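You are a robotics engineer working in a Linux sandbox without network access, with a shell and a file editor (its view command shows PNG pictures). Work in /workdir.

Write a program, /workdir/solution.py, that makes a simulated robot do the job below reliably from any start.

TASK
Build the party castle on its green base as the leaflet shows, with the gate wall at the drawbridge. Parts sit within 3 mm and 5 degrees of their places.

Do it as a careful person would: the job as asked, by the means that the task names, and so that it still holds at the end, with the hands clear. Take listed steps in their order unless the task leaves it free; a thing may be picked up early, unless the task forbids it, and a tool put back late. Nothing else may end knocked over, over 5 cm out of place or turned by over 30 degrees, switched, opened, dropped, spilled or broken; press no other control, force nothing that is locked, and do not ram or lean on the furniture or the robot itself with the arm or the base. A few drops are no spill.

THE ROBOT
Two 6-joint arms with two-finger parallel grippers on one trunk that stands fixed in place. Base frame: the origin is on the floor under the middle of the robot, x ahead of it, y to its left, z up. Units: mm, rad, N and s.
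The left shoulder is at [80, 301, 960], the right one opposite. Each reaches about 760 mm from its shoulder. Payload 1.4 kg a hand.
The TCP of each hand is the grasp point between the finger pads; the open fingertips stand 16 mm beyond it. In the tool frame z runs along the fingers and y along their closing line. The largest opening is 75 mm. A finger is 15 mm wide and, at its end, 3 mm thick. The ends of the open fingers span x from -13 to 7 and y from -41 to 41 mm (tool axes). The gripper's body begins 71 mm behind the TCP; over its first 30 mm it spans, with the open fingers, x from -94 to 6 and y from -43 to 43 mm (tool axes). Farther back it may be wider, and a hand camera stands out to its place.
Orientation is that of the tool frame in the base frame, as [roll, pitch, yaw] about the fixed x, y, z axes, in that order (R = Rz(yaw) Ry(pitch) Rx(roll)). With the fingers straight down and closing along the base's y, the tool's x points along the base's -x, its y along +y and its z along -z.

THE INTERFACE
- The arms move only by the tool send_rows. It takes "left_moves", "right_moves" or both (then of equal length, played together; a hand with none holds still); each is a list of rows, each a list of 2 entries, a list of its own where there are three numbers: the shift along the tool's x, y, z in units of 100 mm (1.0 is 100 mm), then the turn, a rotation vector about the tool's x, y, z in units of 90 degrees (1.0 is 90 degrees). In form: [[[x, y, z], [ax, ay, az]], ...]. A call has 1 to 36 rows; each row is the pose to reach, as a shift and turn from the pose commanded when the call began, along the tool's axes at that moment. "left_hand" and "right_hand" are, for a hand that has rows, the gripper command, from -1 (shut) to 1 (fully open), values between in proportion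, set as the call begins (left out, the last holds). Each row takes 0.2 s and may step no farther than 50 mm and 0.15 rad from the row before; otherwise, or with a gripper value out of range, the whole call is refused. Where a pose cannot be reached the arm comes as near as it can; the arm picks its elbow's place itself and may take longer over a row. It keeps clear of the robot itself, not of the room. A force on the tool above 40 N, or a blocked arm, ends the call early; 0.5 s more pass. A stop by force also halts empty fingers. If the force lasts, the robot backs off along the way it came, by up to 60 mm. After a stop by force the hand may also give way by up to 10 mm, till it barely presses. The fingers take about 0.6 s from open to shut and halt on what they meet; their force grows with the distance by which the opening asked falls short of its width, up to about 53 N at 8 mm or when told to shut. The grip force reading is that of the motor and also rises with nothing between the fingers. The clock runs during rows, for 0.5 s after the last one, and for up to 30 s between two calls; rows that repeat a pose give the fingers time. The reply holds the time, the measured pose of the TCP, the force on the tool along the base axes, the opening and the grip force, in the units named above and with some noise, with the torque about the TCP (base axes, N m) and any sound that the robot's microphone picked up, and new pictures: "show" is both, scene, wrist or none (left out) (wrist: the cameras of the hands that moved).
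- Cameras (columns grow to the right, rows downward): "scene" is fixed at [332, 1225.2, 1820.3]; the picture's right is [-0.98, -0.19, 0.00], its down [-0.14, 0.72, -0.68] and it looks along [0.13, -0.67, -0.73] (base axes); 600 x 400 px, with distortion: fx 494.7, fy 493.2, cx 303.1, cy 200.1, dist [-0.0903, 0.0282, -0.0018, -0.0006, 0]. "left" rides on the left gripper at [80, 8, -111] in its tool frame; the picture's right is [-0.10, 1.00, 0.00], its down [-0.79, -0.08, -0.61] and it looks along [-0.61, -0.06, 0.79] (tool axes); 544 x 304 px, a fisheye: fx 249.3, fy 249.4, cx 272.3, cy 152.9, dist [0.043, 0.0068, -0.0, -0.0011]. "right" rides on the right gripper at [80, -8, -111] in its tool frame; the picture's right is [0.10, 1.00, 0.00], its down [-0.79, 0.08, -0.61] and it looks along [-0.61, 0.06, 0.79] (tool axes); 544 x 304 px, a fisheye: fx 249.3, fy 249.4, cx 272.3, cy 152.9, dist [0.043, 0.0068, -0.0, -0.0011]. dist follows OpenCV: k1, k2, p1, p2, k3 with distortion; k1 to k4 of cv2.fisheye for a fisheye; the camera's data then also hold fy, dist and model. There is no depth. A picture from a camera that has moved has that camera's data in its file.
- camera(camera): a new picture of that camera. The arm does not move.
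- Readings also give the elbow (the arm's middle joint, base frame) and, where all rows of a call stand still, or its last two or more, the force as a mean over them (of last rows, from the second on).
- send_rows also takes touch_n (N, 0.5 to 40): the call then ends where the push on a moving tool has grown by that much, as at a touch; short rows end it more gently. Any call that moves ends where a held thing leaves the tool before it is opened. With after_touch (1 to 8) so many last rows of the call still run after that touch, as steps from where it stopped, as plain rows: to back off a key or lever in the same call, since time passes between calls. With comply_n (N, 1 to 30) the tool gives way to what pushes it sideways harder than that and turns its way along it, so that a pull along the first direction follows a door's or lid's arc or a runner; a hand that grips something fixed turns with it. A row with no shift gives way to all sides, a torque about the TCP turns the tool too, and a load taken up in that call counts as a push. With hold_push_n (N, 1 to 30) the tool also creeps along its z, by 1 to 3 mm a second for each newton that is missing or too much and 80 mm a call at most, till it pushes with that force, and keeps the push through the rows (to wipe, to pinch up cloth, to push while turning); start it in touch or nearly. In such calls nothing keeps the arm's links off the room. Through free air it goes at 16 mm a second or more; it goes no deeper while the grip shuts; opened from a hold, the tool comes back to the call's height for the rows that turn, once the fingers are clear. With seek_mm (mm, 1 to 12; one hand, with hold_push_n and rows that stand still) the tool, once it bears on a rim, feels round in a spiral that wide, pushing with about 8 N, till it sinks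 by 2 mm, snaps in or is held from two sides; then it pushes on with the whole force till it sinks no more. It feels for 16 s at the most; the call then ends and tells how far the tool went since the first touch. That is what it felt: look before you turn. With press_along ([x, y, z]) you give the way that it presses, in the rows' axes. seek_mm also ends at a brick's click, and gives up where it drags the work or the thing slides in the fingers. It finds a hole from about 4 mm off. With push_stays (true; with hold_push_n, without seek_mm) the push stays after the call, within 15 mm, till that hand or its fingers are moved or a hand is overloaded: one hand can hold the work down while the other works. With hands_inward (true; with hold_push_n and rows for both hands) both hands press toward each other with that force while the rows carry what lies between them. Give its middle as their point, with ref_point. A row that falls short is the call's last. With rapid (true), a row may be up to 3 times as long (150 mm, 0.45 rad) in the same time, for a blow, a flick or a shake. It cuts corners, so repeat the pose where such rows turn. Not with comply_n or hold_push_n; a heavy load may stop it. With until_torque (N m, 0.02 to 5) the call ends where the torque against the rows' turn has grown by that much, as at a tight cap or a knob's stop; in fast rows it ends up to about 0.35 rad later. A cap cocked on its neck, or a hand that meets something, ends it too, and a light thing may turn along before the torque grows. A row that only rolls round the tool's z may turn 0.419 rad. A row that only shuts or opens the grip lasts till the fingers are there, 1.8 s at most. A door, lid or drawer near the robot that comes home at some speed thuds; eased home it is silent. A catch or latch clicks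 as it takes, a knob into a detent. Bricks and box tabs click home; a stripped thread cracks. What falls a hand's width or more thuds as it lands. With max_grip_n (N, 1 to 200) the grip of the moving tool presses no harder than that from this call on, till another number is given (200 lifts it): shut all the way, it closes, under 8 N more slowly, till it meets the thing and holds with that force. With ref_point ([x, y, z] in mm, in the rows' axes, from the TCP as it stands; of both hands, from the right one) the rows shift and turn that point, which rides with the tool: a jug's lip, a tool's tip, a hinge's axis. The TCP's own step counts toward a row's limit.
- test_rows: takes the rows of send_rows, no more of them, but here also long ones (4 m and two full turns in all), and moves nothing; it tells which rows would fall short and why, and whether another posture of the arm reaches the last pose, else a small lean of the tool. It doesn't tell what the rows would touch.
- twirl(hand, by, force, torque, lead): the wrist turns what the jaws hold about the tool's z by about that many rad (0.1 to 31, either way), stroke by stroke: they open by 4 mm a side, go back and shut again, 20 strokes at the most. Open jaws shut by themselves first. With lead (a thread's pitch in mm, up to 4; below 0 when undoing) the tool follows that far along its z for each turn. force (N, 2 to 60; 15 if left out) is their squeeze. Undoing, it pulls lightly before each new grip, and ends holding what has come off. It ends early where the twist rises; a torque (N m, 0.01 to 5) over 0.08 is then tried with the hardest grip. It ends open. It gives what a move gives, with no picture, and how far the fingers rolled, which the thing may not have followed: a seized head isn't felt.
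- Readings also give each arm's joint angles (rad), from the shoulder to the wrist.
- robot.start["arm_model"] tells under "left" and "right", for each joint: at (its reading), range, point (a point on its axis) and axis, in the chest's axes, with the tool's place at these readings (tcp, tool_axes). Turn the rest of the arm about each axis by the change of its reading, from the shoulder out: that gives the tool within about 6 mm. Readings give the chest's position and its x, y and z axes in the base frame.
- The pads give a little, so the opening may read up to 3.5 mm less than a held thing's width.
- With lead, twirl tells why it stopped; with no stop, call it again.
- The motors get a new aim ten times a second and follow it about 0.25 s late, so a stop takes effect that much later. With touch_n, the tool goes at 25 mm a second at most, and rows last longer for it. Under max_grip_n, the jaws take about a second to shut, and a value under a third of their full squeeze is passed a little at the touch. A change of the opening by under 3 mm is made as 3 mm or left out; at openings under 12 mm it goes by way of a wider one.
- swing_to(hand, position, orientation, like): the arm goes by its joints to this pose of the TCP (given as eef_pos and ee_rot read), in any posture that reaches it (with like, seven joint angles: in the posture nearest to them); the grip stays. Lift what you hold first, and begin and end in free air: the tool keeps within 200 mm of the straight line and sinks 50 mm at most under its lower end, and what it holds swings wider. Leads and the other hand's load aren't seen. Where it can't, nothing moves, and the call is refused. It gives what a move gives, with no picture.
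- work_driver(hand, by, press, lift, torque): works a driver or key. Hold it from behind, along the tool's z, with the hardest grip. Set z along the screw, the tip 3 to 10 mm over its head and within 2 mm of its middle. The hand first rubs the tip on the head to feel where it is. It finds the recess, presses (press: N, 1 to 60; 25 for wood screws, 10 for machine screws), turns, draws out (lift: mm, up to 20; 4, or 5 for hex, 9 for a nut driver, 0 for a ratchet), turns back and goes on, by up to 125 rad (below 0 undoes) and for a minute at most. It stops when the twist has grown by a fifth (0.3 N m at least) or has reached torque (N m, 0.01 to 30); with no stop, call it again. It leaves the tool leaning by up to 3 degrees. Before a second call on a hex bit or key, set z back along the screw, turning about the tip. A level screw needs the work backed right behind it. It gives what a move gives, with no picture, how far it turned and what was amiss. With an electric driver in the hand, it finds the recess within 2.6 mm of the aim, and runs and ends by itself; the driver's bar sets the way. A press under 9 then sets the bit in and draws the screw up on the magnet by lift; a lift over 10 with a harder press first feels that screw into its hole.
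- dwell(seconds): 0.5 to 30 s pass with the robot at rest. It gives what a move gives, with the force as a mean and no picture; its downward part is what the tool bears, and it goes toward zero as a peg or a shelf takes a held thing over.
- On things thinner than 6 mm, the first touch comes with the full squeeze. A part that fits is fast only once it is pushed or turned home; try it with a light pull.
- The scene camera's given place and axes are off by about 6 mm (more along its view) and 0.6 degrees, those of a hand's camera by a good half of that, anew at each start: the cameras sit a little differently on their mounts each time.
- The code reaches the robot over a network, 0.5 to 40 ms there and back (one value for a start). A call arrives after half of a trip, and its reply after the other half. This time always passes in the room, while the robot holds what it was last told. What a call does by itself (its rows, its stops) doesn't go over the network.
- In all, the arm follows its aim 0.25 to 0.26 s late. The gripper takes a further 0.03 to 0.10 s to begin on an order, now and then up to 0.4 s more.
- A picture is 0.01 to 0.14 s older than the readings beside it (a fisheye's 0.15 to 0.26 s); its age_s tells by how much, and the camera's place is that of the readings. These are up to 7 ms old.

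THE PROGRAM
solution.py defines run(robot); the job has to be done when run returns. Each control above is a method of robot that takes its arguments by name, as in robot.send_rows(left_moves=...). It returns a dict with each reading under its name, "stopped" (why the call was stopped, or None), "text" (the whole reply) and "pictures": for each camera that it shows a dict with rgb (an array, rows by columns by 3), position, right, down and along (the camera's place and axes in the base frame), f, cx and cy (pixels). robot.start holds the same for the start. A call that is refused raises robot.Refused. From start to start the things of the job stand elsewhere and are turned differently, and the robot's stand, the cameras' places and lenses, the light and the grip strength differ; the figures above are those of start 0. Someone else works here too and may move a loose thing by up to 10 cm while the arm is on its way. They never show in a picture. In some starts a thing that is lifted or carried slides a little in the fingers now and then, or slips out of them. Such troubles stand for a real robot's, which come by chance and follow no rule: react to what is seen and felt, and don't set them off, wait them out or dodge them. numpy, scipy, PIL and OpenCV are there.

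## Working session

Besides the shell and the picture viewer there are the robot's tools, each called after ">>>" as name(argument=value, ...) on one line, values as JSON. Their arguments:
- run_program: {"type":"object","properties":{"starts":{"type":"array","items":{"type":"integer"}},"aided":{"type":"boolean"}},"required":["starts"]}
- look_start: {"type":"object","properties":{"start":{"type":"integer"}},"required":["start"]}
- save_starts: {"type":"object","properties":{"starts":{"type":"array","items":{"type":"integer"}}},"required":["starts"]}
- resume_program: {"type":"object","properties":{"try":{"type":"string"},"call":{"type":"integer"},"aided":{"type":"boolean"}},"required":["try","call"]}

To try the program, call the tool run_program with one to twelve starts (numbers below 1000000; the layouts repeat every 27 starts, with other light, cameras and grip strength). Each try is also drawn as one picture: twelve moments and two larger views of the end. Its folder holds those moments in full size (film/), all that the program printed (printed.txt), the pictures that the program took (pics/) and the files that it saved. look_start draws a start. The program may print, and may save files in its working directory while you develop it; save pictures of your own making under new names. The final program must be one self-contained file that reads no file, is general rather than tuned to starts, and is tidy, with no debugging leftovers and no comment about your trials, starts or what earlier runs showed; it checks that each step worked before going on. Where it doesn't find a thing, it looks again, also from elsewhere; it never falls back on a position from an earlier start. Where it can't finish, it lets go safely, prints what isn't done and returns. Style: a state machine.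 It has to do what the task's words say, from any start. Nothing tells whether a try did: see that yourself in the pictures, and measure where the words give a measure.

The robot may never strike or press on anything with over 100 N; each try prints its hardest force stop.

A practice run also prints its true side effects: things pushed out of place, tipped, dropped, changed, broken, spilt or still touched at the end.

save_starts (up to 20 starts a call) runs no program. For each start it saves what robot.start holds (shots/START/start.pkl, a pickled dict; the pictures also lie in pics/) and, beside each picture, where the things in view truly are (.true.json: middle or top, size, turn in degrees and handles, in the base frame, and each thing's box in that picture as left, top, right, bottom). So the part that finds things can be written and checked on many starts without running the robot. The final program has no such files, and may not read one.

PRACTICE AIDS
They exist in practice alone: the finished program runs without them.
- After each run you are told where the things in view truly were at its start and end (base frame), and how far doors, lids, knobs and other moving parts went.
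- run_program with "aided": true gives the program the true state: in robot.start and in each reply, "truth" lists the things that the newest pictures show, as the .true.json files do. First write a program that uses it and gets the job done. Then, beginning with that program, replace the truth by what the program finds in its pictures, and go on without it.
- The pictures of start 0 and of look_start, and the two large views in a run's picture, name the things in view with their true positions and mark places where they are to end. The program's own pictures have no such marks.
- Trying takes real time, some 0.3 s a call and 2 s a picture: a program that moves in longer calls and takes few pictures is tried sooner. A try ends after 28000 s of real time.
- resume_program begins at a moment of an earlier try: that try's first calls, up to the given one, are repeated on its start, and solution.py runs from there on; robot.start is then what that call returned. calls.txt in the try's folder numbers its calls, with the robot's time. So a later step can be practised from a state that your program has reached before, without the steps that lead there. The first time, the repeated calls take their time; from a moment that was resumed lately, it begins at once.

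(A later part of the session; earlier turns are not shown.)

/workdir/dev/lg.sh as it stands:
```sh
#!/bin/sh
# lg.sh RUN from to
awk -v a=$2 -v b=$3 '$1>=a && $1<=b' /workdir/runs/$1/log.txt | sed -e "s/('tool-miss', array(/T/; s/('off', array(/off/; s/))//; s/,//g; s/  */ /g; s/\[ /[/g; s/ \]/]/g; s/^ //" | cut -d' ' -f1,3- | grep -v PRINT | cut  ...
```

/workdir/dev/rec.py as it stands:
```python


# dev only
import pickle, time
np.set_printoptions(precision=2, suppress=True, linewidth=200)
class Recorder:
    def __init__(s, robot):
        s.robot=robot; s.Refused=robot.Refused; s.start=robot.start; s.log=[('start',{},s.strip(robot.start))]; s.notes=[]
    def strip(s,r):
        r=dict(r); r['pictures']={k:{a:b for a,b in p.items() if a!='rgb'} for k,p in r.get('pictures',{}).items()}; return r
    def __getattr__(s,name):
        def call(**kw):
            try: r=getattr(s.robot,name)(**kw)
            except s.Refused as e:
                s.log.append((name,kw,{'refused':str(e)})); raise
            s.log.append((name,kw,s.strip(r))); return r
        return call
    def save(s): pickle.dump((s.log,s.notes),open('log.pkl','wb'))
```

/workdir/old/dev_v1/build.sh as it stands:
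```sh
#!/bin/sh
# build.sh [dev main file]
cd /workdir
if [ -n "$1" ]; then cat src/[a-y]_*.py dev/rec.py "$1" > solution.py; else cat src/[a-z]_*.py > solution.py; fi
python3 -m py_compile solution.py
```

```bash
cd /workdir; ls; cat dev/options.txt; cat dev/build.sh; dev/lg.sh 078_start1016 620 860 200 | head -150
```

```text
__pycache__
cks
cks4
dev
flagset
mont.py
old
pics
runs
shots
solution.py
src
start0
tr.py
viz
parts=99 troubles=12 views=1
#!/bin/sh
# build.sh [dev main file]
cd /workdir
if [ -n "$1" ]; then cat src/[a-z]_*.py dev/keep.py "$@" > solution.py; else cat src/[a-z]_*.py > solution.py; fi
python3 -m py_compile solution.py
621 LINE_UP
623 castle base 19:22/97:126 [0.2 0.3 0.1] part 29:32/119:120 cam 1.6 1.1 true [-1 -7 0] L0 Y-0
624 shake_to F [-7.9 -7.1 -2.5]
626 castle base 29:39/97:120 [0.3 -0. -0.1] part 29:32/107:119 cam 1.3 0.5 true [-1 -6 0] L2 Y-1
626 miss [-1.72 -0.52 -0.4 -0.3 -0.13] h 15.8 hold [-1.1 0.1 1.9 0.2 -0. 0.3]
627 shake [4 5 6]
629 castle base 30:35/97:120 [0.1 0.2 0.] part 29:32/109:119 cam 1.7 0.8 true [-1 -6 -1] L2 Y-0
629 miss [0.11 0.48 -0.13 -0.72 0.04] h 16.8 hold [-1.1 0.2 1.9 0.1 -0.2 0.2]
630 dip F [-7.2 -5.8 -1.6]
632 castle base 18:28/95:119 [-0.1 0.3 -0.1] part 26:29/99:112 cam 1.3 0.8 off [0.4 0.2 88.5 0.6 0. -179.5] true [-2 -7 0] L1 Y-0
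632 PUSH_HOME
635 castle base 2:6/99:119 [0. 0.3 -0.1] part 0:0/37:50 cam 0.9 0.6 off [0.4 0.4 8.7 0.5 1.5 -179.6] true [-1 -7 0] L1 Y-1
636 grip 24.0 -> 24.4 F [1.5 2.4 2.7]
637 CHECK_PLACE
639 castle base 6:11/101:119 [-0.1 -0.1 -0.] part 25:25/68:82 cam 0.6 0.8 off [-0.4 -0.2 0.6 -0.1 0.5 -0.2] true [-1 -7 -1] L0 Y-0
639 CHOOSE
639 -> back right roof [612 -275 766] right pinch [0. 0. 12.4] tilt 45 in part 45 skew 0 open 75.0 rest None cpu 1
639 APPROACH
645 GRASP
645 confirm purple roof True [-1.3 -3.2 -2.7 -0.1 0.1 0.] 87:92 T[-25.9 43.9 183.8 37.2 -8.6 -24.6] true [-5 -6 3] L0
647 confirm purple roof True [0.9 1.6 1.3 0.3 -0.1 -0.] 86:92/63:75 T[-15.9 14.9 47.8 0.9 0.3 -0.3] true [-6 -7 1] L0
649 confirm purple roof True [-0.2 -0.6 0.3 -0.1 0. 0.] 85:92/63:75/44:44 T[-4.9 6.4 20.9 0.1 -0.3 0.1] true [-5 -7 1] L0
651 confirm purple roof True [2. 0.2 1.2 0.2 0.1 0.] 86:92/78:92/44:44/58:58 T[1.1 -0.1 2.2 0. -0.8 0.1] true [-7 -7 0] L0
657 trim F [3.3 1. -2.6]
658 grip 0 -> 52.4 F [3.3 1.2 -0.5]
660 grip 0 -> 52.4 F [-0.9 0.6 -2.5] sag 3.2
660 CHOOSE
660 CARRY
661 POST_OBSERVER
664 LINE_UP
664 TROUBLE the purple roof has slipped out 
664 RECOVER
667 CHOOSE
667 INSPECT
673 TRULY MOVED tower roof [481. 148. 766.]
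683 seen None 82:109/142:175/92:116/128:157 true [-1 -7 0] L0 Y-0
683 seen back right tower 186:207/182:186/115:157/219:282 [0.3 -0.5 -0. -0. -0.1 0.1] true [-3 -8 0] L0 Y-1
683 seen front left tower 1:1/143:163/211:213/174:260 [-0.1 0.1 -0.1 -0.1 -0.1 0.1] true [0 -7 0] L0 Y-1
683 seen front right tower 150:150/52:53/212:226/246:276 [0.2 -0. 0.1 0.1 -0. -0.1] true [-3 -6 0] L0 Y-0
683 seen back left tower 120:145/104:134/58:59/175:236 [-0. 0.1 -0.2 -0.3 -0. 0.2] true [-1 -8 0] L0 Y-1
683 seen left wall 2:5/51:82/0:0/52:67 [-0.3 0.5 0.1 0.2 -0.3 0.8] true [-1 -8 0] L0 Y-1
683 seen back wall 2:3/68:72/31:49/68:71 [0.2 -0.6 0.1 0.2 -0.2 0.4] true [-2 -9 0] L0 Y-1
683 seen right wall 18:29/73:75/5:9/54:55 [0.2 -0.2 0. -0.2 0.5 -0.1] true [-3 -7 0] L0 Y-1
683 seen gate 0:0/42:43/74:89/45:62 [-0.1 -0. -0.1 0. 0.2 0.6] true [-2 -6 0] L0 Y-1
683 CHOOSE
683 TAKE_STOCK
693 found purple roof[481 155 766]L114 [('leaflet' [778 500]) ('rack' [548 -172]) ('stand' [521 448])] missing {}
693 CHOOSE
693 -> front right roof [384 455 767] left pinch [0. 0. 11.1] tilt 23 in part 23 skew 0 open 75.0 rest None cpu 1
693 APPROACH
698 GRASP
698 confirm blue roof True [-0.3 3. -0.8 -0.1 0.1 -0.] 58:58 T[-8.9 24.4 161.5 18. 4.2 -5.8] true [4 -7 -1] L0
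700 confirm blue roof True [0.7 -0.3 -0.3 -0.1 -0.2 0.] 58:58/93:93 T[-12.1 7.3 56. 0.2 0.4 0.2] true [4 -7 -1] L0
702 confirm blue roof True [0.5 -1.5 -0.2 -0.2 -0.2 0.] 58:58/93:93/92:93 T[-7. 2.1 19.9 0.1 0.5 0.2] true [3 -5 0] L0
704 confirm blue roof True [0.4 -0.3 -0.7 0.1 0. -0.] 58:58/93:93/92:93/83:91 T[-4.8 -0.9 -1.5 -0.4 0.6 -0.1] true [3 -5 0] L0
710 trim F [-3.5 -3.3 2.5]
711 grip 0 -> 52.4 F [-2.9 -2.9 0.8]
713 grip 0 -> 52.4 F [3.4 2.1 -2.1] sag 0.2
713 CHOOSE
713 CARRY
714 POST_OBSERVER
717 LINE_UP
719 castle base 15:16/182:206 [0.3 -0.2 0.] part 85:85/70:76 cam 0.4 1.5 true [-3 -6 -1] L1
720 shake_to F [-1.3 0.1 -0.2]
722 castle base 18:21/176:201 [0. -0.2 -0.] part 83:85/69:75 cam 0.5 1.7 true [-3 -6 -1] L1
722 miss [-2.11 2.25 0.73 0.26 0.1] h 13.1 hold [1. 0.1 -0.5 -0.2 1.3 0.1]
723 shake [4 5]
725 castle base 16:17/177:198 [0.1 -0.2 -0.] part 85:85/67:74 cam 0.6 1.4 true [-2 -6 0] L2
725 miss [0.41 -0.53 -0.03 -0.05 0.12] h 13.4 hold [1. 0. -0.5 0. 1.3 -0.]
726 dip F [-4.7 2.4 -0.1]
728 castle base 21:36/175:199 [-0.1 0.1 0.] part 86:86/63:72 cam 0.5 1.6 off [-0.3 0.4 3.9 0.7 0.7 -0.] true [-2 -6 -1] L1
728 PUSH_HOME
731 castle base 23:38/174:198 [0.1 0.1 0.] part 83:85/61:72 cam 0.3 1.5 off [-0.2 -0.5 0.9 0.2 -0.6 -0.] true [-2 -6 -1] L0
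732 grip 72.0 -> 71.4 F [4.9 -2.2 0.3]
733 CHECK_PLACE
735 castle base 16:17/178:201 [0.2 0.5 0.1] part 91:92/87:93 cam 0.9 1.2 off [-0.2 -0.6 1. -0.4 -0.2 -1.1] true [-3 -6 -1] L0
735 CHOOSE
735 -> back left roof [415 572 766] left pinch [0. 0. 11.1] tilt 23 in part 23 skew 0 open 75.0 rest None cpu 1
735 APPROACH
740 GRASP
740 confirm blue roof True [-1. 1.8 -1.9 0.2 0.2 0.] 85:92 T[10.8 -74.3 173.3 -10.1 -7.8 3.2] true [6 -6 2] L0
742 confirm blue roof True [-0.5 -0.2 1.2 -0.5 0. 0.] 84:92/75:77 T[-4.1 -9.8 54.4 -0.1 -0.4 0.7] true [7 -6 0] L0
744 confirm blue roof True [2. 0.8 -0.7 0. -0.1 0.] 85:92/92:93/83:87 T[-1. -3.1 22.6 -0.1 0. -0.] true [5 -7 1] L0
746 confirm blue roof True [-0.5 -1.3 0.2 -0. 0.1 -0.] 85:92/91:92/79:83/72:77 T[0.6 -0.5 0.9 -0. 0.2 -0.2] true [5 -6 1] L0
747 grip 0 -> 52.9 F [-0.3 -1.2 1.9]
749 grip 0 -> 52.9 F [-0.4 0.1 -2.6] sag 2.6
749 CHOOSE
749 CARRY
750 POST_OBSERVER
753 LINE_UP
755 castle base 16:20/55:73 [-0.6 -0.2 0.1] part 79:84/39:42 cam 1.2 0.7 true [-2 -8 0] L1
756 shake_to F [-7.6 1.2 -1.3]
758 castle base 21:27/62:72 [-0.4 0.2 0.1] part 78:84/38:41 cam 0.9 0.6 true [0 -9 -1] L0
758 miss [-2.59 1.92 0.08 0.5 -0.04] h 12.8 hold [-0.5 -0. 1.2 -0. -0.8 -0.]
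759 shake [4 6]
761 castle base 12:18/59:72 [-0.6 -0.2 0.] part 78:84/35:35 cam 2.5 0.4 true [-2 -8 -3] L1
761 miss [3.17 -0.61 -0.73 -0.12 1.42] h 18.3 hold [-0.5 -0. 1.3 0. -0.6 -0.]
762 shake [4]
764 castle base 17:22/57:72 [-0. -0.2 -0.] part 79:84/39:39 cam 0.7 0.5 true [0 -8 0] L1
764 miss [-1.94 0.26 -0.49 0.85 1.37] h 14.6 hold [-0.5 -0. 1.3 0. -0.5 -0.]
765 shake [4 6]
767 castle base 16:21/53:71 [-0.1 -0.1 0.] part 79:84/38:38 cam 0.8 0.5 true [0 -8 -1] L1
767 miss [0.27 -0.19 -0.45 0.55 1.36] h 14.9 hold [-0.5 -0. 1.3 -0. -0.4 -0.]
768 dip F [-7.3 1.7 0.5]
770 castle base 22:33/54:71 [0.1 0.1 -0.] part 78:84/36:37 cam 1.4 0.7 off [-0.5 -0. 6.1 0.4 0.9 91.4] true [0 -8 -2] L1
770 PUSH_HOME
773 castle base 23:34/58:71 [-0. -0.1 -0.] part 78:84/34:36 cam 0.9 0.9 off [0.1 -0.3 0.8 -0.9 -0.8 90.4] true [0 -8 -1] L0
774 grip 72.0 -> 72.2 F [4.8 -0.2 1.1]
775 CHECK_PLACE
777 castle base 21:26/59:71 [-0. -0.1 -0.] part 93:93/71:79 cam 1.0 0.6 off [-0. -0.3 0.5 -0.3 -0.2 2.5] true [0 -8 0] L0
777 CHOOSE
777 -> front left roof [420 -232 766] left pinch [0. 0. 12.4] tilt 45 in part 45 skew 0 open 75.0 rest None cpu 0
777 APPROACH
782 GRASP
782 confirm purple roof None [0. 0. 0. 0. 0. 0.] 20:93 T[-23.5 75.4 170.4 14.7 -0.1 16.6] true [-13 -9 -2] L18
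784 confirm purple roof False [0. 0. 0. 0. 0. 0.] 6:93/4:93 T[-2. 24.9 53.5 0.6 0.4 0.4] true [-13 -9 -2] L18
785 CHOOSE
785 TAKE_STOCK
794 found purple roof[411 -234 764]L19 [('leaflet' [778 500]) ('rack' [548 -172]) ('stand' [521 448])] missing {}
794 CHOOSE
794 -> front left roof [411 -234 764] left pinch [0. 0. 12.13] tilt 51 in part 38 skew 0 open 75.0 rest None cpu 0
794 APPROACH
799 GRASP
799 confirm purple roof True [2. 0.4 -1.7 -2.7 -0.8 -0.] 79:91 T[-32.3 85.5 176.4 18.1 17.2 -39.1] true [-6 -8 2] L18
801 confirm purple roof True [-1.8 -0. 1.1 2.5 -0.1 0.] 73:92/85:93 T[-22.3 8.5 53.6 -2.5 0.3 -0.4] true [-5 -7 1] L18
803 confirm purple roof True [1.3 0.7 -0.3 0.1 0.2 0.] 76:92/84:92/82:91 T[-9.5 0.4 25.2 -0.7 -0.5 -0.3] true [-6 -7 1] L18
805 confirm purple roof True [-0.2 -0.6 -0.4 0.4 0.3 0.] 75:91/83:92/82:87/59:60 T[0.8 -3.2 7.6 -1. -0.5 -0.1] true [-6 -6 1] L18
811 trim F [-5. 10.9 1.]
812 grip 0 -> 52.4 F [-1.2 4.7 1.1]
814 grip 0 -> 52.4 F [6.5 -13.6 -3.9] sag 8.8
814 CHOOSE
814 CARRY
815 POST_OBSERVER
818 LINE_UP
820 castle base 19:23/106:124 [0.2 0.6 -0.2] part 57:57/69:71 cam 1.2 2.1 true [0 -6 -1] L1
821 shake_to F [-3.2 0. 1.]
823 castle base 16:16/110:125 [-0. 0.2 -0.1] part 57:58/66:71 cam 1.1 1.3 true [0 -6 -1] L2
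823 miss [-0.92 0.67 0.82 0.27 -0.15] h 14.2 hold [5.2 0.2 1.1 -0.1 1.7 0.]
824 shake [5 6]
826 castle base 14:15/108:126 [0. 0. 0.] part 56:56/64:71 cam 1.3 1.2 true [0 -7 -1] L2
826 miss [0.34 -0.18 0.13 -0.34 -0.72] h 14.1 hold [4.9 0.2 1.3 -0.1 1.1 0.]
827 dip F [-3.3 -1.3 0.7]
829 castle base 20:20/110:128 [0. 0.5 0.] part 55:56/66:72 cam 0.7 1.3 off [-0.8 -0.1 3.2 -0.4 0.6 -0.7] true [0 -7 0] L1
829 PUSH_HOME
832 castle base 20:22/112:127 [0.1 -0. -0.1] part 53:56/60:72 cam 1.4 0.8 off [-0.6 0. 0.6 0.7 -0.4 0.1] true [0 -7 0] L0
833 grip 72.0 -> 72.5 F [3.9 0.5 0.5]
834 CHECK_PLACE
836 castle base 14:16/112:126 [0.3 -0. -0.] part 91:93/82:92 cam 1.3 0.7 off [-0.2 0. 0.7 0.2 -0.5 -0.7] true [0 -8 -1] L0
836 CHOOSE
836 CHOOSE
```

```bash
cd /workdir; dev/lg.sh 078_start1016 836 1000 200 | head -80; cat src/z_builder.py
```

```text
836 castle base 14:16/112:126 [0.3 -0. -0.] part 91:93/82:92 cam 1.3 0.7 off [-0.2 0. 0.7 0.2 -0.5 -0.7] true [0 -8 -1] L0
836 CHOOSE
836 CHOOSE
836 TAKE_STOCK
847 found purple roof[482 156 767]L116 [('leaflet' [778 500]) ('rack' [548 -172]) ('stand' [521 448])] missing {}
847 CHOOSE
847 CHOOSE
847 TAKE_STOCK
854 found purple roof[483 154 769]L121 [('leaflet' [778 500]) ('rack' [548 -172]) ('stand' [521 448])] missing {}
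854 CHOOSE
854 FINISH
856 END placed 11 troubles 2 cpu 121


# ---------------------------------------------------------------- the job, state by state

MOST_STEPS, MOST_TROUBLES = 500, 40
MOST_TWIST = 2.4 * DEG  # how far a pennant may point off its way
MOST_TURNS, TURN_STEP = 12, 25 * DEG  # how often it is turned back, and how far at a time
MOST_MOVES = 8  # how often parts are moved that can't be taken properly where they lie
MOST_POSTS = 3  # how many places the watching camera tries before it makes do with a poor view


class Builder(Workshop):
    """The state machine: each state does one step, checks it, and returns the next state.

    prepare > take_stock > choose > approach > grasp > carry > post_observer > line_up > push_home > check_place > choose ...
    A part that can't be put in as it can be taken goes by way of set_down. Doubt about the castle leads to inspect, and any
    trouble to recover. In the end each flag goes through check_flag, and through reach_flag > turn_flag till it points its way.
    """

    def __init__(self, robot):
        super().__init__(robot)
        self.setbacks = (Trouble, robot.Refused, ValueError)  # the last comes of readings that make no sense
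        self.troubles = 0
        self.failures = collections.Counter()  # how often each thing that was tried has gone wrong
        self.calibrated = False
        self.searching = True  # whether parts have to be looked for
        self.doubtful = False  # whether the castle has to be looked over
        self.clues = []  # where parts were last seen that are no longer there
        self.unchecked = []  # the slots whose flags have not yet been seen to point their way
        self.views, self.posts = [], []
        self.slot = self.part = self.take = self.rest = self.origin = self.change = self.excess = None

    @property
    def arm(self):
        return self.take.arm

    @property
    def twist(self):
        """How far the flag in hand points off the way that the leaflet shows."""
        return yaw_of(self.part.stance)

    def run(self, state):
        for _ in range(MOST_STEPS):
            try:
                state = state()
            except self.setbacks as trouble:
                print(f"{state.__name__}: {trouble}")
                self.troubles += 1
                state = self.recover
            if state is None or self.troubles >= MOST_TROUBLES:
                break
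        self.finish()

    # ---- getting to know the table

    def prepare(self):
        for arm in self.arms:
            arm.synchronise()
            arm.grip(FULL_OPENING, 1)
        for arm in self.arms:
            self.park(arm)
        pose = self.find_base()
        if pose is None:
            raise Trouble("the base is not to be seen")
        self.base = Thing("base", pose)
        self.views = self.calibrate()
        if not self.views:
            raise Trouble("the pictures of the base don't agree")
        self.calibrated = True
        return self.take_stock

    def take_stock(self):
        """Looks for the parts that are missing: near where they were last seen, then all over the table."""
        self.fences.append(LOW)
        rounds = [[spot + offset[:2] for spot in self.clues for offset in ring]
                  for ring in (circle(55, 0, 3), circle(110, 0, 5))] * bool(self.clues)
        for spots in rounds + [SURVEY, np.add(SURVEY, (45, -50))]:
            self.views += self.survey(spots)
            self.recognise(self.views)
            if not self.missing():
                break
        self.fence_in()
        self.views, self.clues, self.searching = [], [], False
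        return self.choose

    def forget(self, things, views=()):
        """Notes that things are not where they were thought to be; `views` are new pictures that may help to find them."""
        parts = [part for part in self.parts if part in things]
        self.parts = [part for part in self.parts if part not in parts]
        self.placed = {slot: part for slot, part in self.placed.items() if part not in parts}
        self.views, self.clues = list(views), self.clues + [part.centre[:2] for part in parts]
        self.searching |= bool(parts)
        self.doubtful |= self.base in things
        return self.choose

    def inspect(self):
        """Looks the castle over from several sides; what is not in its place has to be found and put in again."""
        for arm in self.arms:
            self.park(arm)
        views = [view for arm in self.free_arms() for view in self.base_views(arm, 4 // len(self.free_arms()))]
        absent = self.check_castle(views)
        if self.base in absent:
            pose = self.find_base()
            if pose is None:
                raise Trouble("the base is not to be seen")
            change = pose @ inverse(self.base.pose)
            for thing in [self.base, *self.placed.values()]:
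                thing.pose = change @ thing.pose
            return self.inspect
        self.forget(absent)
        self.doubtful, self.unchecked = False, list(FLAGS)
        return self.choose

    # ---- planning

    def open_slots(self):
        """The empty slots of the first step of the leaflet that has any."""
        return next(filter(None, ([slot for slot in step if slot not in self.placed] for step in STEPS)), [])

    def choose(self):
        """Picks the next slot, the part for it and the way to take that."""
        if self.doubtful:
            return self.inspect
        if self.take and self.arm.load:
            return self.carry if self.rest is None else self.set_down
        if self.searching:
            return self.take_stock
        slots = self.open_slots()
        if not slots:
            return self.check_flag if self.unchecked else None
        picks = {part: self.ways_to_take(part) for part in self.loose() if any(slot.kind == part.kind for slot in slots)}
        now, later = {}, {}
        for slot in slots:
            others = [Thing(other.kind, self.base.pose @ other.pose) for other in slots if other is not slot]
            now[slot], later[slot] = (put_options(self.arms, self.obstacles() + more, slot.kind, slot_ways(self.base, slot))
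                                      for more in ([], others))
        pairs = [(slot, part) for slot in slots for part in picks if part.kind == slot.kind and not self.blocked(slot, part)]
        for self.slot, self.part in ranked_jobs(*({(slot, part): rough_cost(picks[part], puts[slot]) for slot, part in pairs}
                                                  for puts in (now, later))):
            plan = (*cheapest(picks[self.part], now[self.slot]), None)
            if plan[0] > HANDLING[self.part.kind].regrasp + 4:
                plan = min(plan, self.staging(picks[self.part], now[self.slot]), key=lambda each: each[0])
            cost, self.take, self.rest = plan
            if np.isfinite(cost):
                self.failures["plans"] = 0
                return self.approach
        if self.failures["plans"] < 2:
            self.failures["plans"] += 1
            self.searching = True
            return self.forget(picks)
        for self.part in picks:
            plan = self.moving_plan()
            if plan:
                self.failures["plans"], (self.take, self.rest) = 1, plan
                return self.approach
        return None

    def ways_to_take(self, part):
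        options = pick_options(self.arms, self.obstacles(part), list(self.placed.values()), part, self.lift_for(part))
        for key, take in options.details.items():
            options.costs[key] += 6 * self.failures[part, take.arm, id(take.grasp)]
        return options

    def lift_for(self, part):
        """How far a part has to rise to be free: more if it is stuck in the castle."""
        inside = (abs(apply(inverse(self.base.pose), part.centre)[:2]) < 100).all()
        return max(LIFT, BASE_TOP + TOWER_TOP + HOVER - part.pose[2, 3]) if inside and part.kind in ("wall", "gate") else LIFT

    def staging(self, pick, put):
        """The best plan by way of up to three set-downs: its cost, the first take and the first pose to set the part down in."""
        best, poses, stages, regrasp = (np.inf, None, None), [], [], pick.handling.regrasp
        if np.isfinite(pick.costs.min() + put.costs.min()):
            for more in filter(None, itertools.islice(self.free_rests(self.part), 20)):
                poses += more
                stages += [put_options(self.arms, self.obstacles(self.part), self.part.kind, [Way(pose, [LIFT], 0.0)]) for pose in more]
                costs = np.array([(stage.costs + pick.handling.costs).ravel() for stage in stages])
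                hops = np.array([regrasp + (own + costs).min(1) for own in costs])
                onward = np.array([cheapest(stage, put)[0] for stage in stages])
                for _ in range(2):
                    onward = np.minimum(onward, (hops + onward).min(1))
                firsts = [cheapest(pick, stage) for stage in stages]
                best = min(((first + regrasp + rest, take, pose) for (first, take), rest, pose in zip(firsts, onward, poses)),
                           key=lambda plan: plan[0])
                if best[0] < 2 * regrasp:
                    break
        return best

    def moving_plan(self):
        """A take and a pose that bring a part to a free spot just as it lies, when no proper grasp serves; or None."""
        part, tries = self.part, self.failures["moves"]
        if tries >= MOST_MOVES or not (HANDLING[part.kind].sturdy or lean_of(part.pose) > 45 * DEG):
            return None
        self.failures["moves"] += 1
        rests = [standing(0, 0, -part.corners[:, 2].min(), yaw * DEG) @ part.pose for yaw in range(0, 360, 60)]
        return next(filter(None, (rough_take(self.arms, self.obstacles(part), part, poses, 2 * tries)
                                  for poses in itertools.islice(self.free_rests(part, rests), 8) if poses)), None)

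    # ---- taking a part

    def approach(self):
        """Looks at the part and its neighbours from above, before the hand goes down among them."""
        arm, part = self.arm, self.part
        part.pose = self.take.pose
        self.park(arm.other)
        near = arm.calibration.backward(backed_off(part.pose @ self.take.tool, BACK_OFF))
        self.views = self.look_from(arm, self.vantages(arm, np.add(circle(65, 0, 8), part.centre), (210, 330),
                                                       lambda postures, eyes: stride(postures, near) - eyes[:, 2], [LOW]))
        absent = self.gone(self.views[0]) if self.views else []
        if absent:
            return self.forget(absent)
        arm.grip(self.take.opening, 3)
        return self.grasp

    def grasp(self):
        """Brings the fingers round the part, looking on the way, shuts them and lifts it."""
        arm, part, take = self.arm, self.part, self.take
        self.failures[part, arm, id(take.grasp)] += 1
        level = abs(part.pose[2, :3]).max() > 0.9999 and part.kind != "flag"
        belief = Belief(part, spread([5, 5, 2], [0.7 if level else 4] * 2 + [0.1 if "roof" in part.kind else 4]))
        planned, doubts = self.margins(), self.failures[part.kind]
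        least = 0.3 if doubts > 1 else 0.8 if "roof" in part.kind else 0.58  # a cone half fits in any pose
        if self.views:
            self.confirm(part, self.views, belief)
        self.move(arm, arm.calibration.backward(backed_off(part.pose @ take.tool, BACK_OFF)))
        for distance, pace in ((20, 16), (0, 9)):
            self.views.append(arm.look())
            if self.confirm(part, self.views, belief, (10, 5, 2.5, 1.5), least) is False and doubts < 4:
                self.failures[part.kind] += 1
                self.back_off(arm)
                return self.forget([part], self.views[-1:])
            if (self.margins() < np.minimum(planned - (4, 0.02), (8, -0.01))).any():
                self.back_off(arm)
                return self.choose
            arm.line(backed_off(part.pose @ take.tool, distance), pace)
        self.confirm(part, self.views + [arm.look()], belief, (6, 3, 1.5))
        if norm(difference(arm.tool, part.pose @ take.tool)[:3]) > 2.0:
            arm.trim(part.pose @ take.tool)
        self.views = []
        wedged = take.skew > RACK_PLAY and part.kind in ("wall", "gate")
        arm.grip(0, 7, max_grip_n=HANDLING[part.kind].force)
        if not wedged and not self.holding():
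            arm.grip(0, 5)
            if not self.holding():
                raise Trouble(f"the fingers stop at {arm.opening:.1f} mm on the {part.kind}")
        arm.load, arm.release, self.origin = part, min(take.opening, take.grasp.width + 18), arm.tool
        arm.hold = arm.first_hold = squared(inverse(arm.tool) @ part.pose, take.grasp)
        lifted = shifted(self.origin, Z * take.lift)
        arm.line(lifted, 12)
        if wedged:  # the rack tips up with the wall at first, and lets go as that is drawn on
            arm.line(shifted(lifted, (15 + 2 * take.skew / DEG) * part.pose[:3, 2]), 8)
        arm.grip(0, 3)
        self.check_hold()
        self.failures[part, arm, id(take.grasp)] -= 1
        self.failures[part.kind] = 0
        return self.choose

    def margins(self):
        """How far the hand will keep from the castle, and the joints from their limits, as the part is now seen to lie."""
        arm, tool = self.arm, self.part.pose @ self.take.tool
        postures = arm.calibration.backward(np.array([tool, backed_off(tool, 20), shifted(tool, Z * self.take.lift)]))
        return np.array([berth(arm, list(self.placed.values()), tool[None], self.take.opening)[0],
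                         arm.calibration.leeway(postures).min()])

    def holding(self):
        return abs(self.arm.opening - self.take.grasp.width + 1.3) < 2.3 + self.take.grasp.slack

    def check_hold(self):
        """Makes sure that the part is in the fingers; a tower shows the hand's own camera how it sits there."""
        arm, part = self.arm, self.part
        if not self.holding():
            raise Trouble(f"the {part.kind} is not held as it should be")
        if part.kind == "tower":
            self.find_slide(arm, [arm.look()])
            arm.hold = inverse(arm.tool) @ part.pose

    # ---- putting it down to take it anew

    def set_down(self):
        """Puts the held part down as planned, or else on any free spot, or else back where it was taken."""
        arm, part = self.arm, self.part
        self.park(arm.other)
        planned = [] if self.rest is None else [[self.rest]]
        ways = (best_way(arm, self.obstacles(), [Way(pose, [LIFT], 0.0) for pose in poses])
                for poses in itertools.chain(planned, self.free_rests(part)) if poses)
        way = next(filter(None, ways), None)
        if way:
            self.move(arm, arm.calibration.backward(shifted(way.pose, Z * LIFT) @ inverse(arm.hold)))
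            self.check_hold()
            rest, tool = way.pose, way.pose @ inverse(arm.hold)
        else:
            self.failures[part, arm, id(self.take.grasp)] += 1
            rest, tool = self.origin @ arm.first_hold, self.origin
            self.move(arm, arm.calibration.backward(shifted(tool, Z * self.take.lift)))
        arm.line(shifted(tool, -Z * 5), 9)
        self.let_go()
        part.pose = rest
        if self.confirm(part, [arm.look()], Belief(part, spread(4, 3))) is False:
            return self.forget([part])
        self.straighten(part)
        return self.choose

    def let_go(self):
        arm = self.arm
        arm.load = None
        arm.grip(arm.release, 4)
        self.back_off(arm)

    # ---- putting it in its place

    def carry(self):
        """Brings the part over its slot, high enough to be clear even if it has slid down in the fingers."""
        arm, part = self.arm, self.part
        self.park(arm.other)
        slots = [slot for slot in self.open_slots() if slot.kind == part.kind and not self.blocked(slot, part)]
        for self.slot in sorted(slots, key=lambda slot, planned=self.slot: slot is not planned):
            way = best_way(arm, self.obstacles(), slot_ways(self.base, self.slot))
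            if way:
                self.change, self.posts = inverse(self.base.pose @ self.slot.pose) @ way.pose, []
                postures = arm.calibration.backward(np.array([shifted(self.entry(), Z * (HOVER + more)) for more in (20, 10, 0)])
                                                    @ inverse(arm.hold))
                free = (arm.calibration.leeway(postures) > 0.1) & (self.space(arm).clearance(np.nan_to_num(postures)) > SNUG)
                self.move(arm, postures[free.argmax() if free.any() else -1])
                return self.post_observer
        return self.set_down

    def post_observer(self):
        """Brings the other arm's camera to where it sees the part and its slot from the side."""
        arm, part, slot = self.arm, self.part, self.slot
        goal = self.seat(slot) @ self.change
        tools = np.array([shifted(goal, Z * rise) for rise in (0, slot.depth / 2, slot.depth + 2 * HOVER)]) @ inverse(arm.hold)
        postures = arm.calibration.backward(np.array([*tools, backed_off(tools[0], BACK_OFF)]))
        swept = [body for posture in postures[~np.isnan(postures).any(1)] for body in arm.bodies(posture, arm.release)]
        mouth, hand = self.entry()[:3, 3], arm.bodies()
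        facing = unit((arm.camera(arm.joints).pose[:3, 3] - mouth) * [1, 1, 0])
        marks = [self.placed[support] for support in slot.supports] or [self.base]

        def awkwardness(_, eyes):
            ways = unit(eyes - mouth)
            tried = sum(np.maximum(0, 300 - 600 * norm(ways - unit(post - mouth))) for post in self.posts)
            return norm(eyes - mouth) + 200 * abs(ways @ facing) + 300 * abs(ways[..., 2] - 0.55) + tried

        def clarity(posture):
            camera = arm.other.camera(posture)
            counts = [(norm(apply(body.pose, Sighting(camera, body, self.things() + hand + [part]).points) - mouth) < 95).sum()
                      for body in [part, *marks]]
            return 1 / np.mean(1 / (np.array(counts) + 1.0)) / (100 + awkwardness(posture, camera.pose[:3, 3])) ** 2

        arm.other.grip(0, 1, max_grip_n=10)
        found = self.vantages(arm.other, np.add(circle(50, 0, 8), mouth), (170, 400), awkwardness, swept + [Body(goal, part.shape)])
        self.look_from(arm.other, sorted(itertools.islice(found, 40), key=clarity, reverse=True))
        self.posts.append(arm.other.camera(arm.other.joints).pose[:3, 3])
        return self.line_up

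    def entry(self):
        """The held part's pose as it is about to enter its slot."""
        goal = self.seat(self.slot) @ self.change
        return goal @ frame(Z * (self.slot.depth - self.change[2, 3]) / self.change[2, 2])

    def measure(self, free=True):
        """Finds how the held part stands to the castle, with both cameras; tells whether the watching one shows it well.
        While the part is `free` of its slot, it is looked for wherever it may have slid to."""
        arm, part, mount = self.arm, self.part, self.arm.calibration.mount
        if not self.holding():
            raise Trouble(f"the {part.kind} has slipped out")
        views = [arm.look(), arm.other.look()]
        part.pose = arm.tool @ arm.hold
        absent = self.check_castle(views, part)
        self.doubtful |= bool(absent)
        if self.base in absent or any(self.placed[support] in absent for support in self.slot.supports):
            raise Trouble("the castle is not as it was")
        part.pose = expected = views[0].pose @ inverse(mount) @ arm.hold
        if free:
            self.find_slide(arm, views)
        hold = squared(mount @ inverse(views[0].pose) @ part.pose, self.take.grasp)
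        part.pose = views[0].pose @ inverse(mount) @ hold
        doubt = turned_weight(FLAG_HOLD_DOUBT, part.pose) if part.kind == "flag" else turned_weight(HOLD_DOUBT, arm.tool)
        belief = Belief(part, doubt, inverse(mount) @ hold, views[0])
        sightings = self.fit_castle(views, part, belief)
        count, share = agreement([sighting for sighting in sightings if sighting.view is views[1]], part)
        if shown(sightings, part):
            arm.hold = mount @ inverse(views[0].pose) @ part.pose
        else:
            askew, part.pose = shown(sightings, part, 0.5) is False, expected
            if askew and len(self.posts) > 1 and HANDLING[part.kind].sturdy:
                raise Trouble(f"the {part.kind} doesn't sit in the fingers as it should")
        return count >= 15 and share > 0.55 or len(self.posts) >= MOST_POSTS

    def line_up(self):
        """Corrects the hand till a dip of the shoulder would take the part into its slot, and makes that dip."""
        arm, part, handling = self.arm, self.part, HANDLING[self.part.kind]
        chosen, strains = None, []
        if not self.measure():
            return self.post_observer
        for attempt in range(22):
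            if chosen is None:
                joints = arm.calibration.backward(nudge(self.entry(), difference(arm.tool @ arm.hold, part.pose)) @ inverse(arm.hold))
                if not arm.calibration.leeway(joints) > -0.1:
                    break
                arm.shake_to(joints + SHOULDER * HOVER / arm.slopes()[2, 1])
                strains.append(arm.aim - arm.read)
            if not self.measure():
                return self.post_observer
            entry = self.entry()
            angle, pose = arm.dipped(entry[2, 3])
            miss = handling.weights * difference(pose, entry)
            if max(abs(miss[:3] @ entry[:3, :2]).max() + abs(miss[5]), *abs(miss[3:5])) < handling.play * (1 + attempt / 30):
                arm.dip(angle - 4 / arm.slopes()[2, 1])
                self.measure()
                miss = difference(part.pose, self.entry())
                if miss[2] < -1.8 and norm(miss[:2]) < 3.5 and norm(miss[3:5]) < 6 * DEG:
                    return self.push_home
                chosen = None
                continue
            chosen, step = finest_step(handling.weights[:, None] * arm.slopes(), miss, handling.play)
            if chosen is not None:
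                arm.shake(arm.read + step + np.nansum(strains, 0) / (0.5 + np.isfinite(strains).sum(0)), chosen)
                strains.append(np.where(chosen, arm.aim - arm.read, np.nan))
        raise Trouble(f"the {self.slot.name} doesn't go in")

    def push_home(self):
        """Lowers the part into its slot; once it is well in, it may be left to slide the rest by its own weight."""
        arm, part, slot, short = self.arm, self.part, self.slot, self.change[2, 3]
        rest = (slot.depth - short) * (0.8 if slot in FLAGS else 0.5)  # a flag that is pulled back may take its roof along
        for beyond, near in ((3, rest if short > 1 else 1.5), (3, rest if slot in FLAGS else 2.5), (6, rest)):
            goal = self.seat(slot) @ self.change @ frame(-Z * beyond)
            arm.line(nudge(arm.tool, difference(goal @ inverse(arm.hold), part.pose @ inverse(arm.hold))), 10)
            self.measure(free=False)
            if part.pose[2, 3] < (self.seat(slot) @ self.change)[2, 3] + near:
                self.let_go()
                return self.check_place
        raise Trouble(f"the {slot.name} sticks")

    def check_place(self):
        """Looks at the part with the hand drawn back; it counts as placed only if it is seen to be home."""
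        arm, part, slot = self.arm, self.part, self.slot
        views = [arm.look(), arm.other.look()]
        seat = self.seat(slot)
        part.pose = nearest_like(seat @ standing(0, 0, 0, yaw_of(self.change)), part.kind, seat)
        part.stance = slot.pose
        self.doubtful |= bool(self.check_castle(views, part))
        if slot in FLAGS:
            self.find_twist(slot, part, views)
        sightings = [each for each in self.fit_castle(views, part, Belief(part, spread(2, 3))) if each.body is part]
        if shown(sightings, part) is False:
            self.doubtful = True
            return self.forget([part])
        middle = Z * np.mean([*(point[2] for each in sightings for point in each.points[each.found]), part.shape.centre[2]])
        miss = apply(part.pose, middle) - apply(self.seat(slot), middle)
        if miss[2] > 2.3 or norm(miss[:2]) > 4 or lean_of(part.pose) > (12 if slot in FLAGS else 7) * DEG:
            raise Trouble(f"the {slot.name} is not home")
        self.placed[slot] = part
        self.doubtful |= not self.open_slots()
        return self.choose

    # ---- turning a flag

    def check_flag(self):
        """Measures which way the next flag points, with the nearer arm's camera, and with the other's too if that is unclear."""
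        self.slot, views = self.unchecked[0], []
        flag = self.part = self.placed[self.slot]
        for arm in sorted(self.arms, key=lambda arm: norm(flag.centre - hub(arm.sign))):
            views += self.flag_views(arm, flag)
            if self.look_at_flag(views) > 0.7 and len(views) > 1:
                break
        if abs(self.twist) > MOST_TWIST and self.failures[self.slot] < MOST_TURNS:
            return self.reach_flag
        self.unchecked.remove(self.slot)
        return self.choose

    def look_at_flag(self, views):
        """Finds how the flag stands; returns the share of its edges that the pictures show there."""
        self.doubtful |= bool(self.check_castle(views, self.part))
        if self.doubtful:
            raise Trouble("the castle is not as it was")
        return self.find_twist(self.slot, self.part, views)

    def reach_flag(self):
        """Brings the open fingers round the pennant of a flag that points the wrong way."""
        self.failures[self.slot] += 1
        flag, self.excess = self.part, self.twist / math.ceil(abs(self.twist) / TURN_STEP)
        take = way_to_turn(self.arms, self.obstacles(flag), flag, self.excess, 4 * max(0, self.failures[self.slot] - 5))
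        if take is None:
            raise Trouble(f"the {self.slot.name} is out of reach")
        self.take, arm, tool = take, take.arm, take.pose @ take.tool
        self.park(arm.other)
        arm.release = FULL_OPENING
        arm.grip(FULL_OPENING, 3)
        self.move(arm, arm.calibration.backward(backed_off(tool, BACK_OFF)))
        arm.line(nudge(tool, difference(arm.tool, self.watch_flag())), 10)
        return self.turn_flag

    def watch_flag(self):
        """Finds how the flag stands; returns the tool's pose as the castle shows it."""
        views = [self.arm.look()]
        self.look_at_flag(views)
        return views[0].pose @ inverse(self.arm.calibration.mount)

    def turn_flag(self):
        """Closes one finger against the pennant, a little farther each time, till that has turned as planned."""
        arm, flag, side, lag = self.arm, self.part, np.sign(self.excess), -2.0
        tool = self.watch_flag()
        aim = self.twist - self.excess  # how the way that it is to point looks from here
        unclear = abs(aim - yaw_of(inverse(self.base.pose) @ self.take.pose)) > 12 * DEG
        for share in (0.6, 0.8, 0.9, 1, 1, 1, 1):
            goal = flag.pose @ turn(Z, share * (aim - self.twist))
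            width = touching(tool, goal, side) - lag
            if side * (self.twist - aim) < MOST_TWIST / 2 or unclear or not width > 12:
                break
            for opening in (width + 5, width, FULL_OPENING):
                arm.grip(opening, 4, max_grip_n=3)
            flag.pose, flag.stance = goal, inverse(self.base.pose) @ goal
            tool = self.watch_flag()
            lag = touching(tool, flag.pose, side) - width
        self.let_go()
        return self.choose

    # ---- when things go wrong, and the end

    def recover(self):
        """Gets the hands clear, and goes on from what they hold."""
        if not self.calibrated:
            return self.prepare
        if self.take is None:
            return self.choose
        arm, part = self.arm, self.part
        if arm.load:
            arm.grip(0, 4)
            if not self.holding():
                self.let_go()
                self.doubtful = bool(self.placed)
                return self.forget([part])
            self.try_move(arm.other, arm.other.parked)
            self.rise(arm)
            self.failures[part] += 1
            if self.failures[part] % 3 == 0 and HANDLING[part.kind].sturdy:
                self.failures[part, arm, id(self.take.grasp)] += 1
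                return self.set_down
        elif part.distance(arm.tool[None, :3, 3])[0] < 25:
            arm.release = self.take.opening
            self.let_go()
        return self.choose

    def finish(self):
        """Puts down what is still held, takes the hands away and reports."""
        steps = [self.set_down] * bool(self.take and self.arm.load) + [functools.partial(self.park, arm) for arm in self.arms]
        for step in steps:
            try:
                step()
            except self.setbacks as trouble:
                print(f"finish: {trouble}")
        undone = [slot.name for step in STEPS for slot in step
                  if slot not in self.placed or abs(yaw_of(inverse(slot.pose) @ self.placed[slot].stance)) > 5 * DEG]
        print("Not done: " + ", ".join(undone) if undone else "The castle is built.")


def run(robot):
    builder = Builder(robot)
    builder.run(builder.prepare)
```

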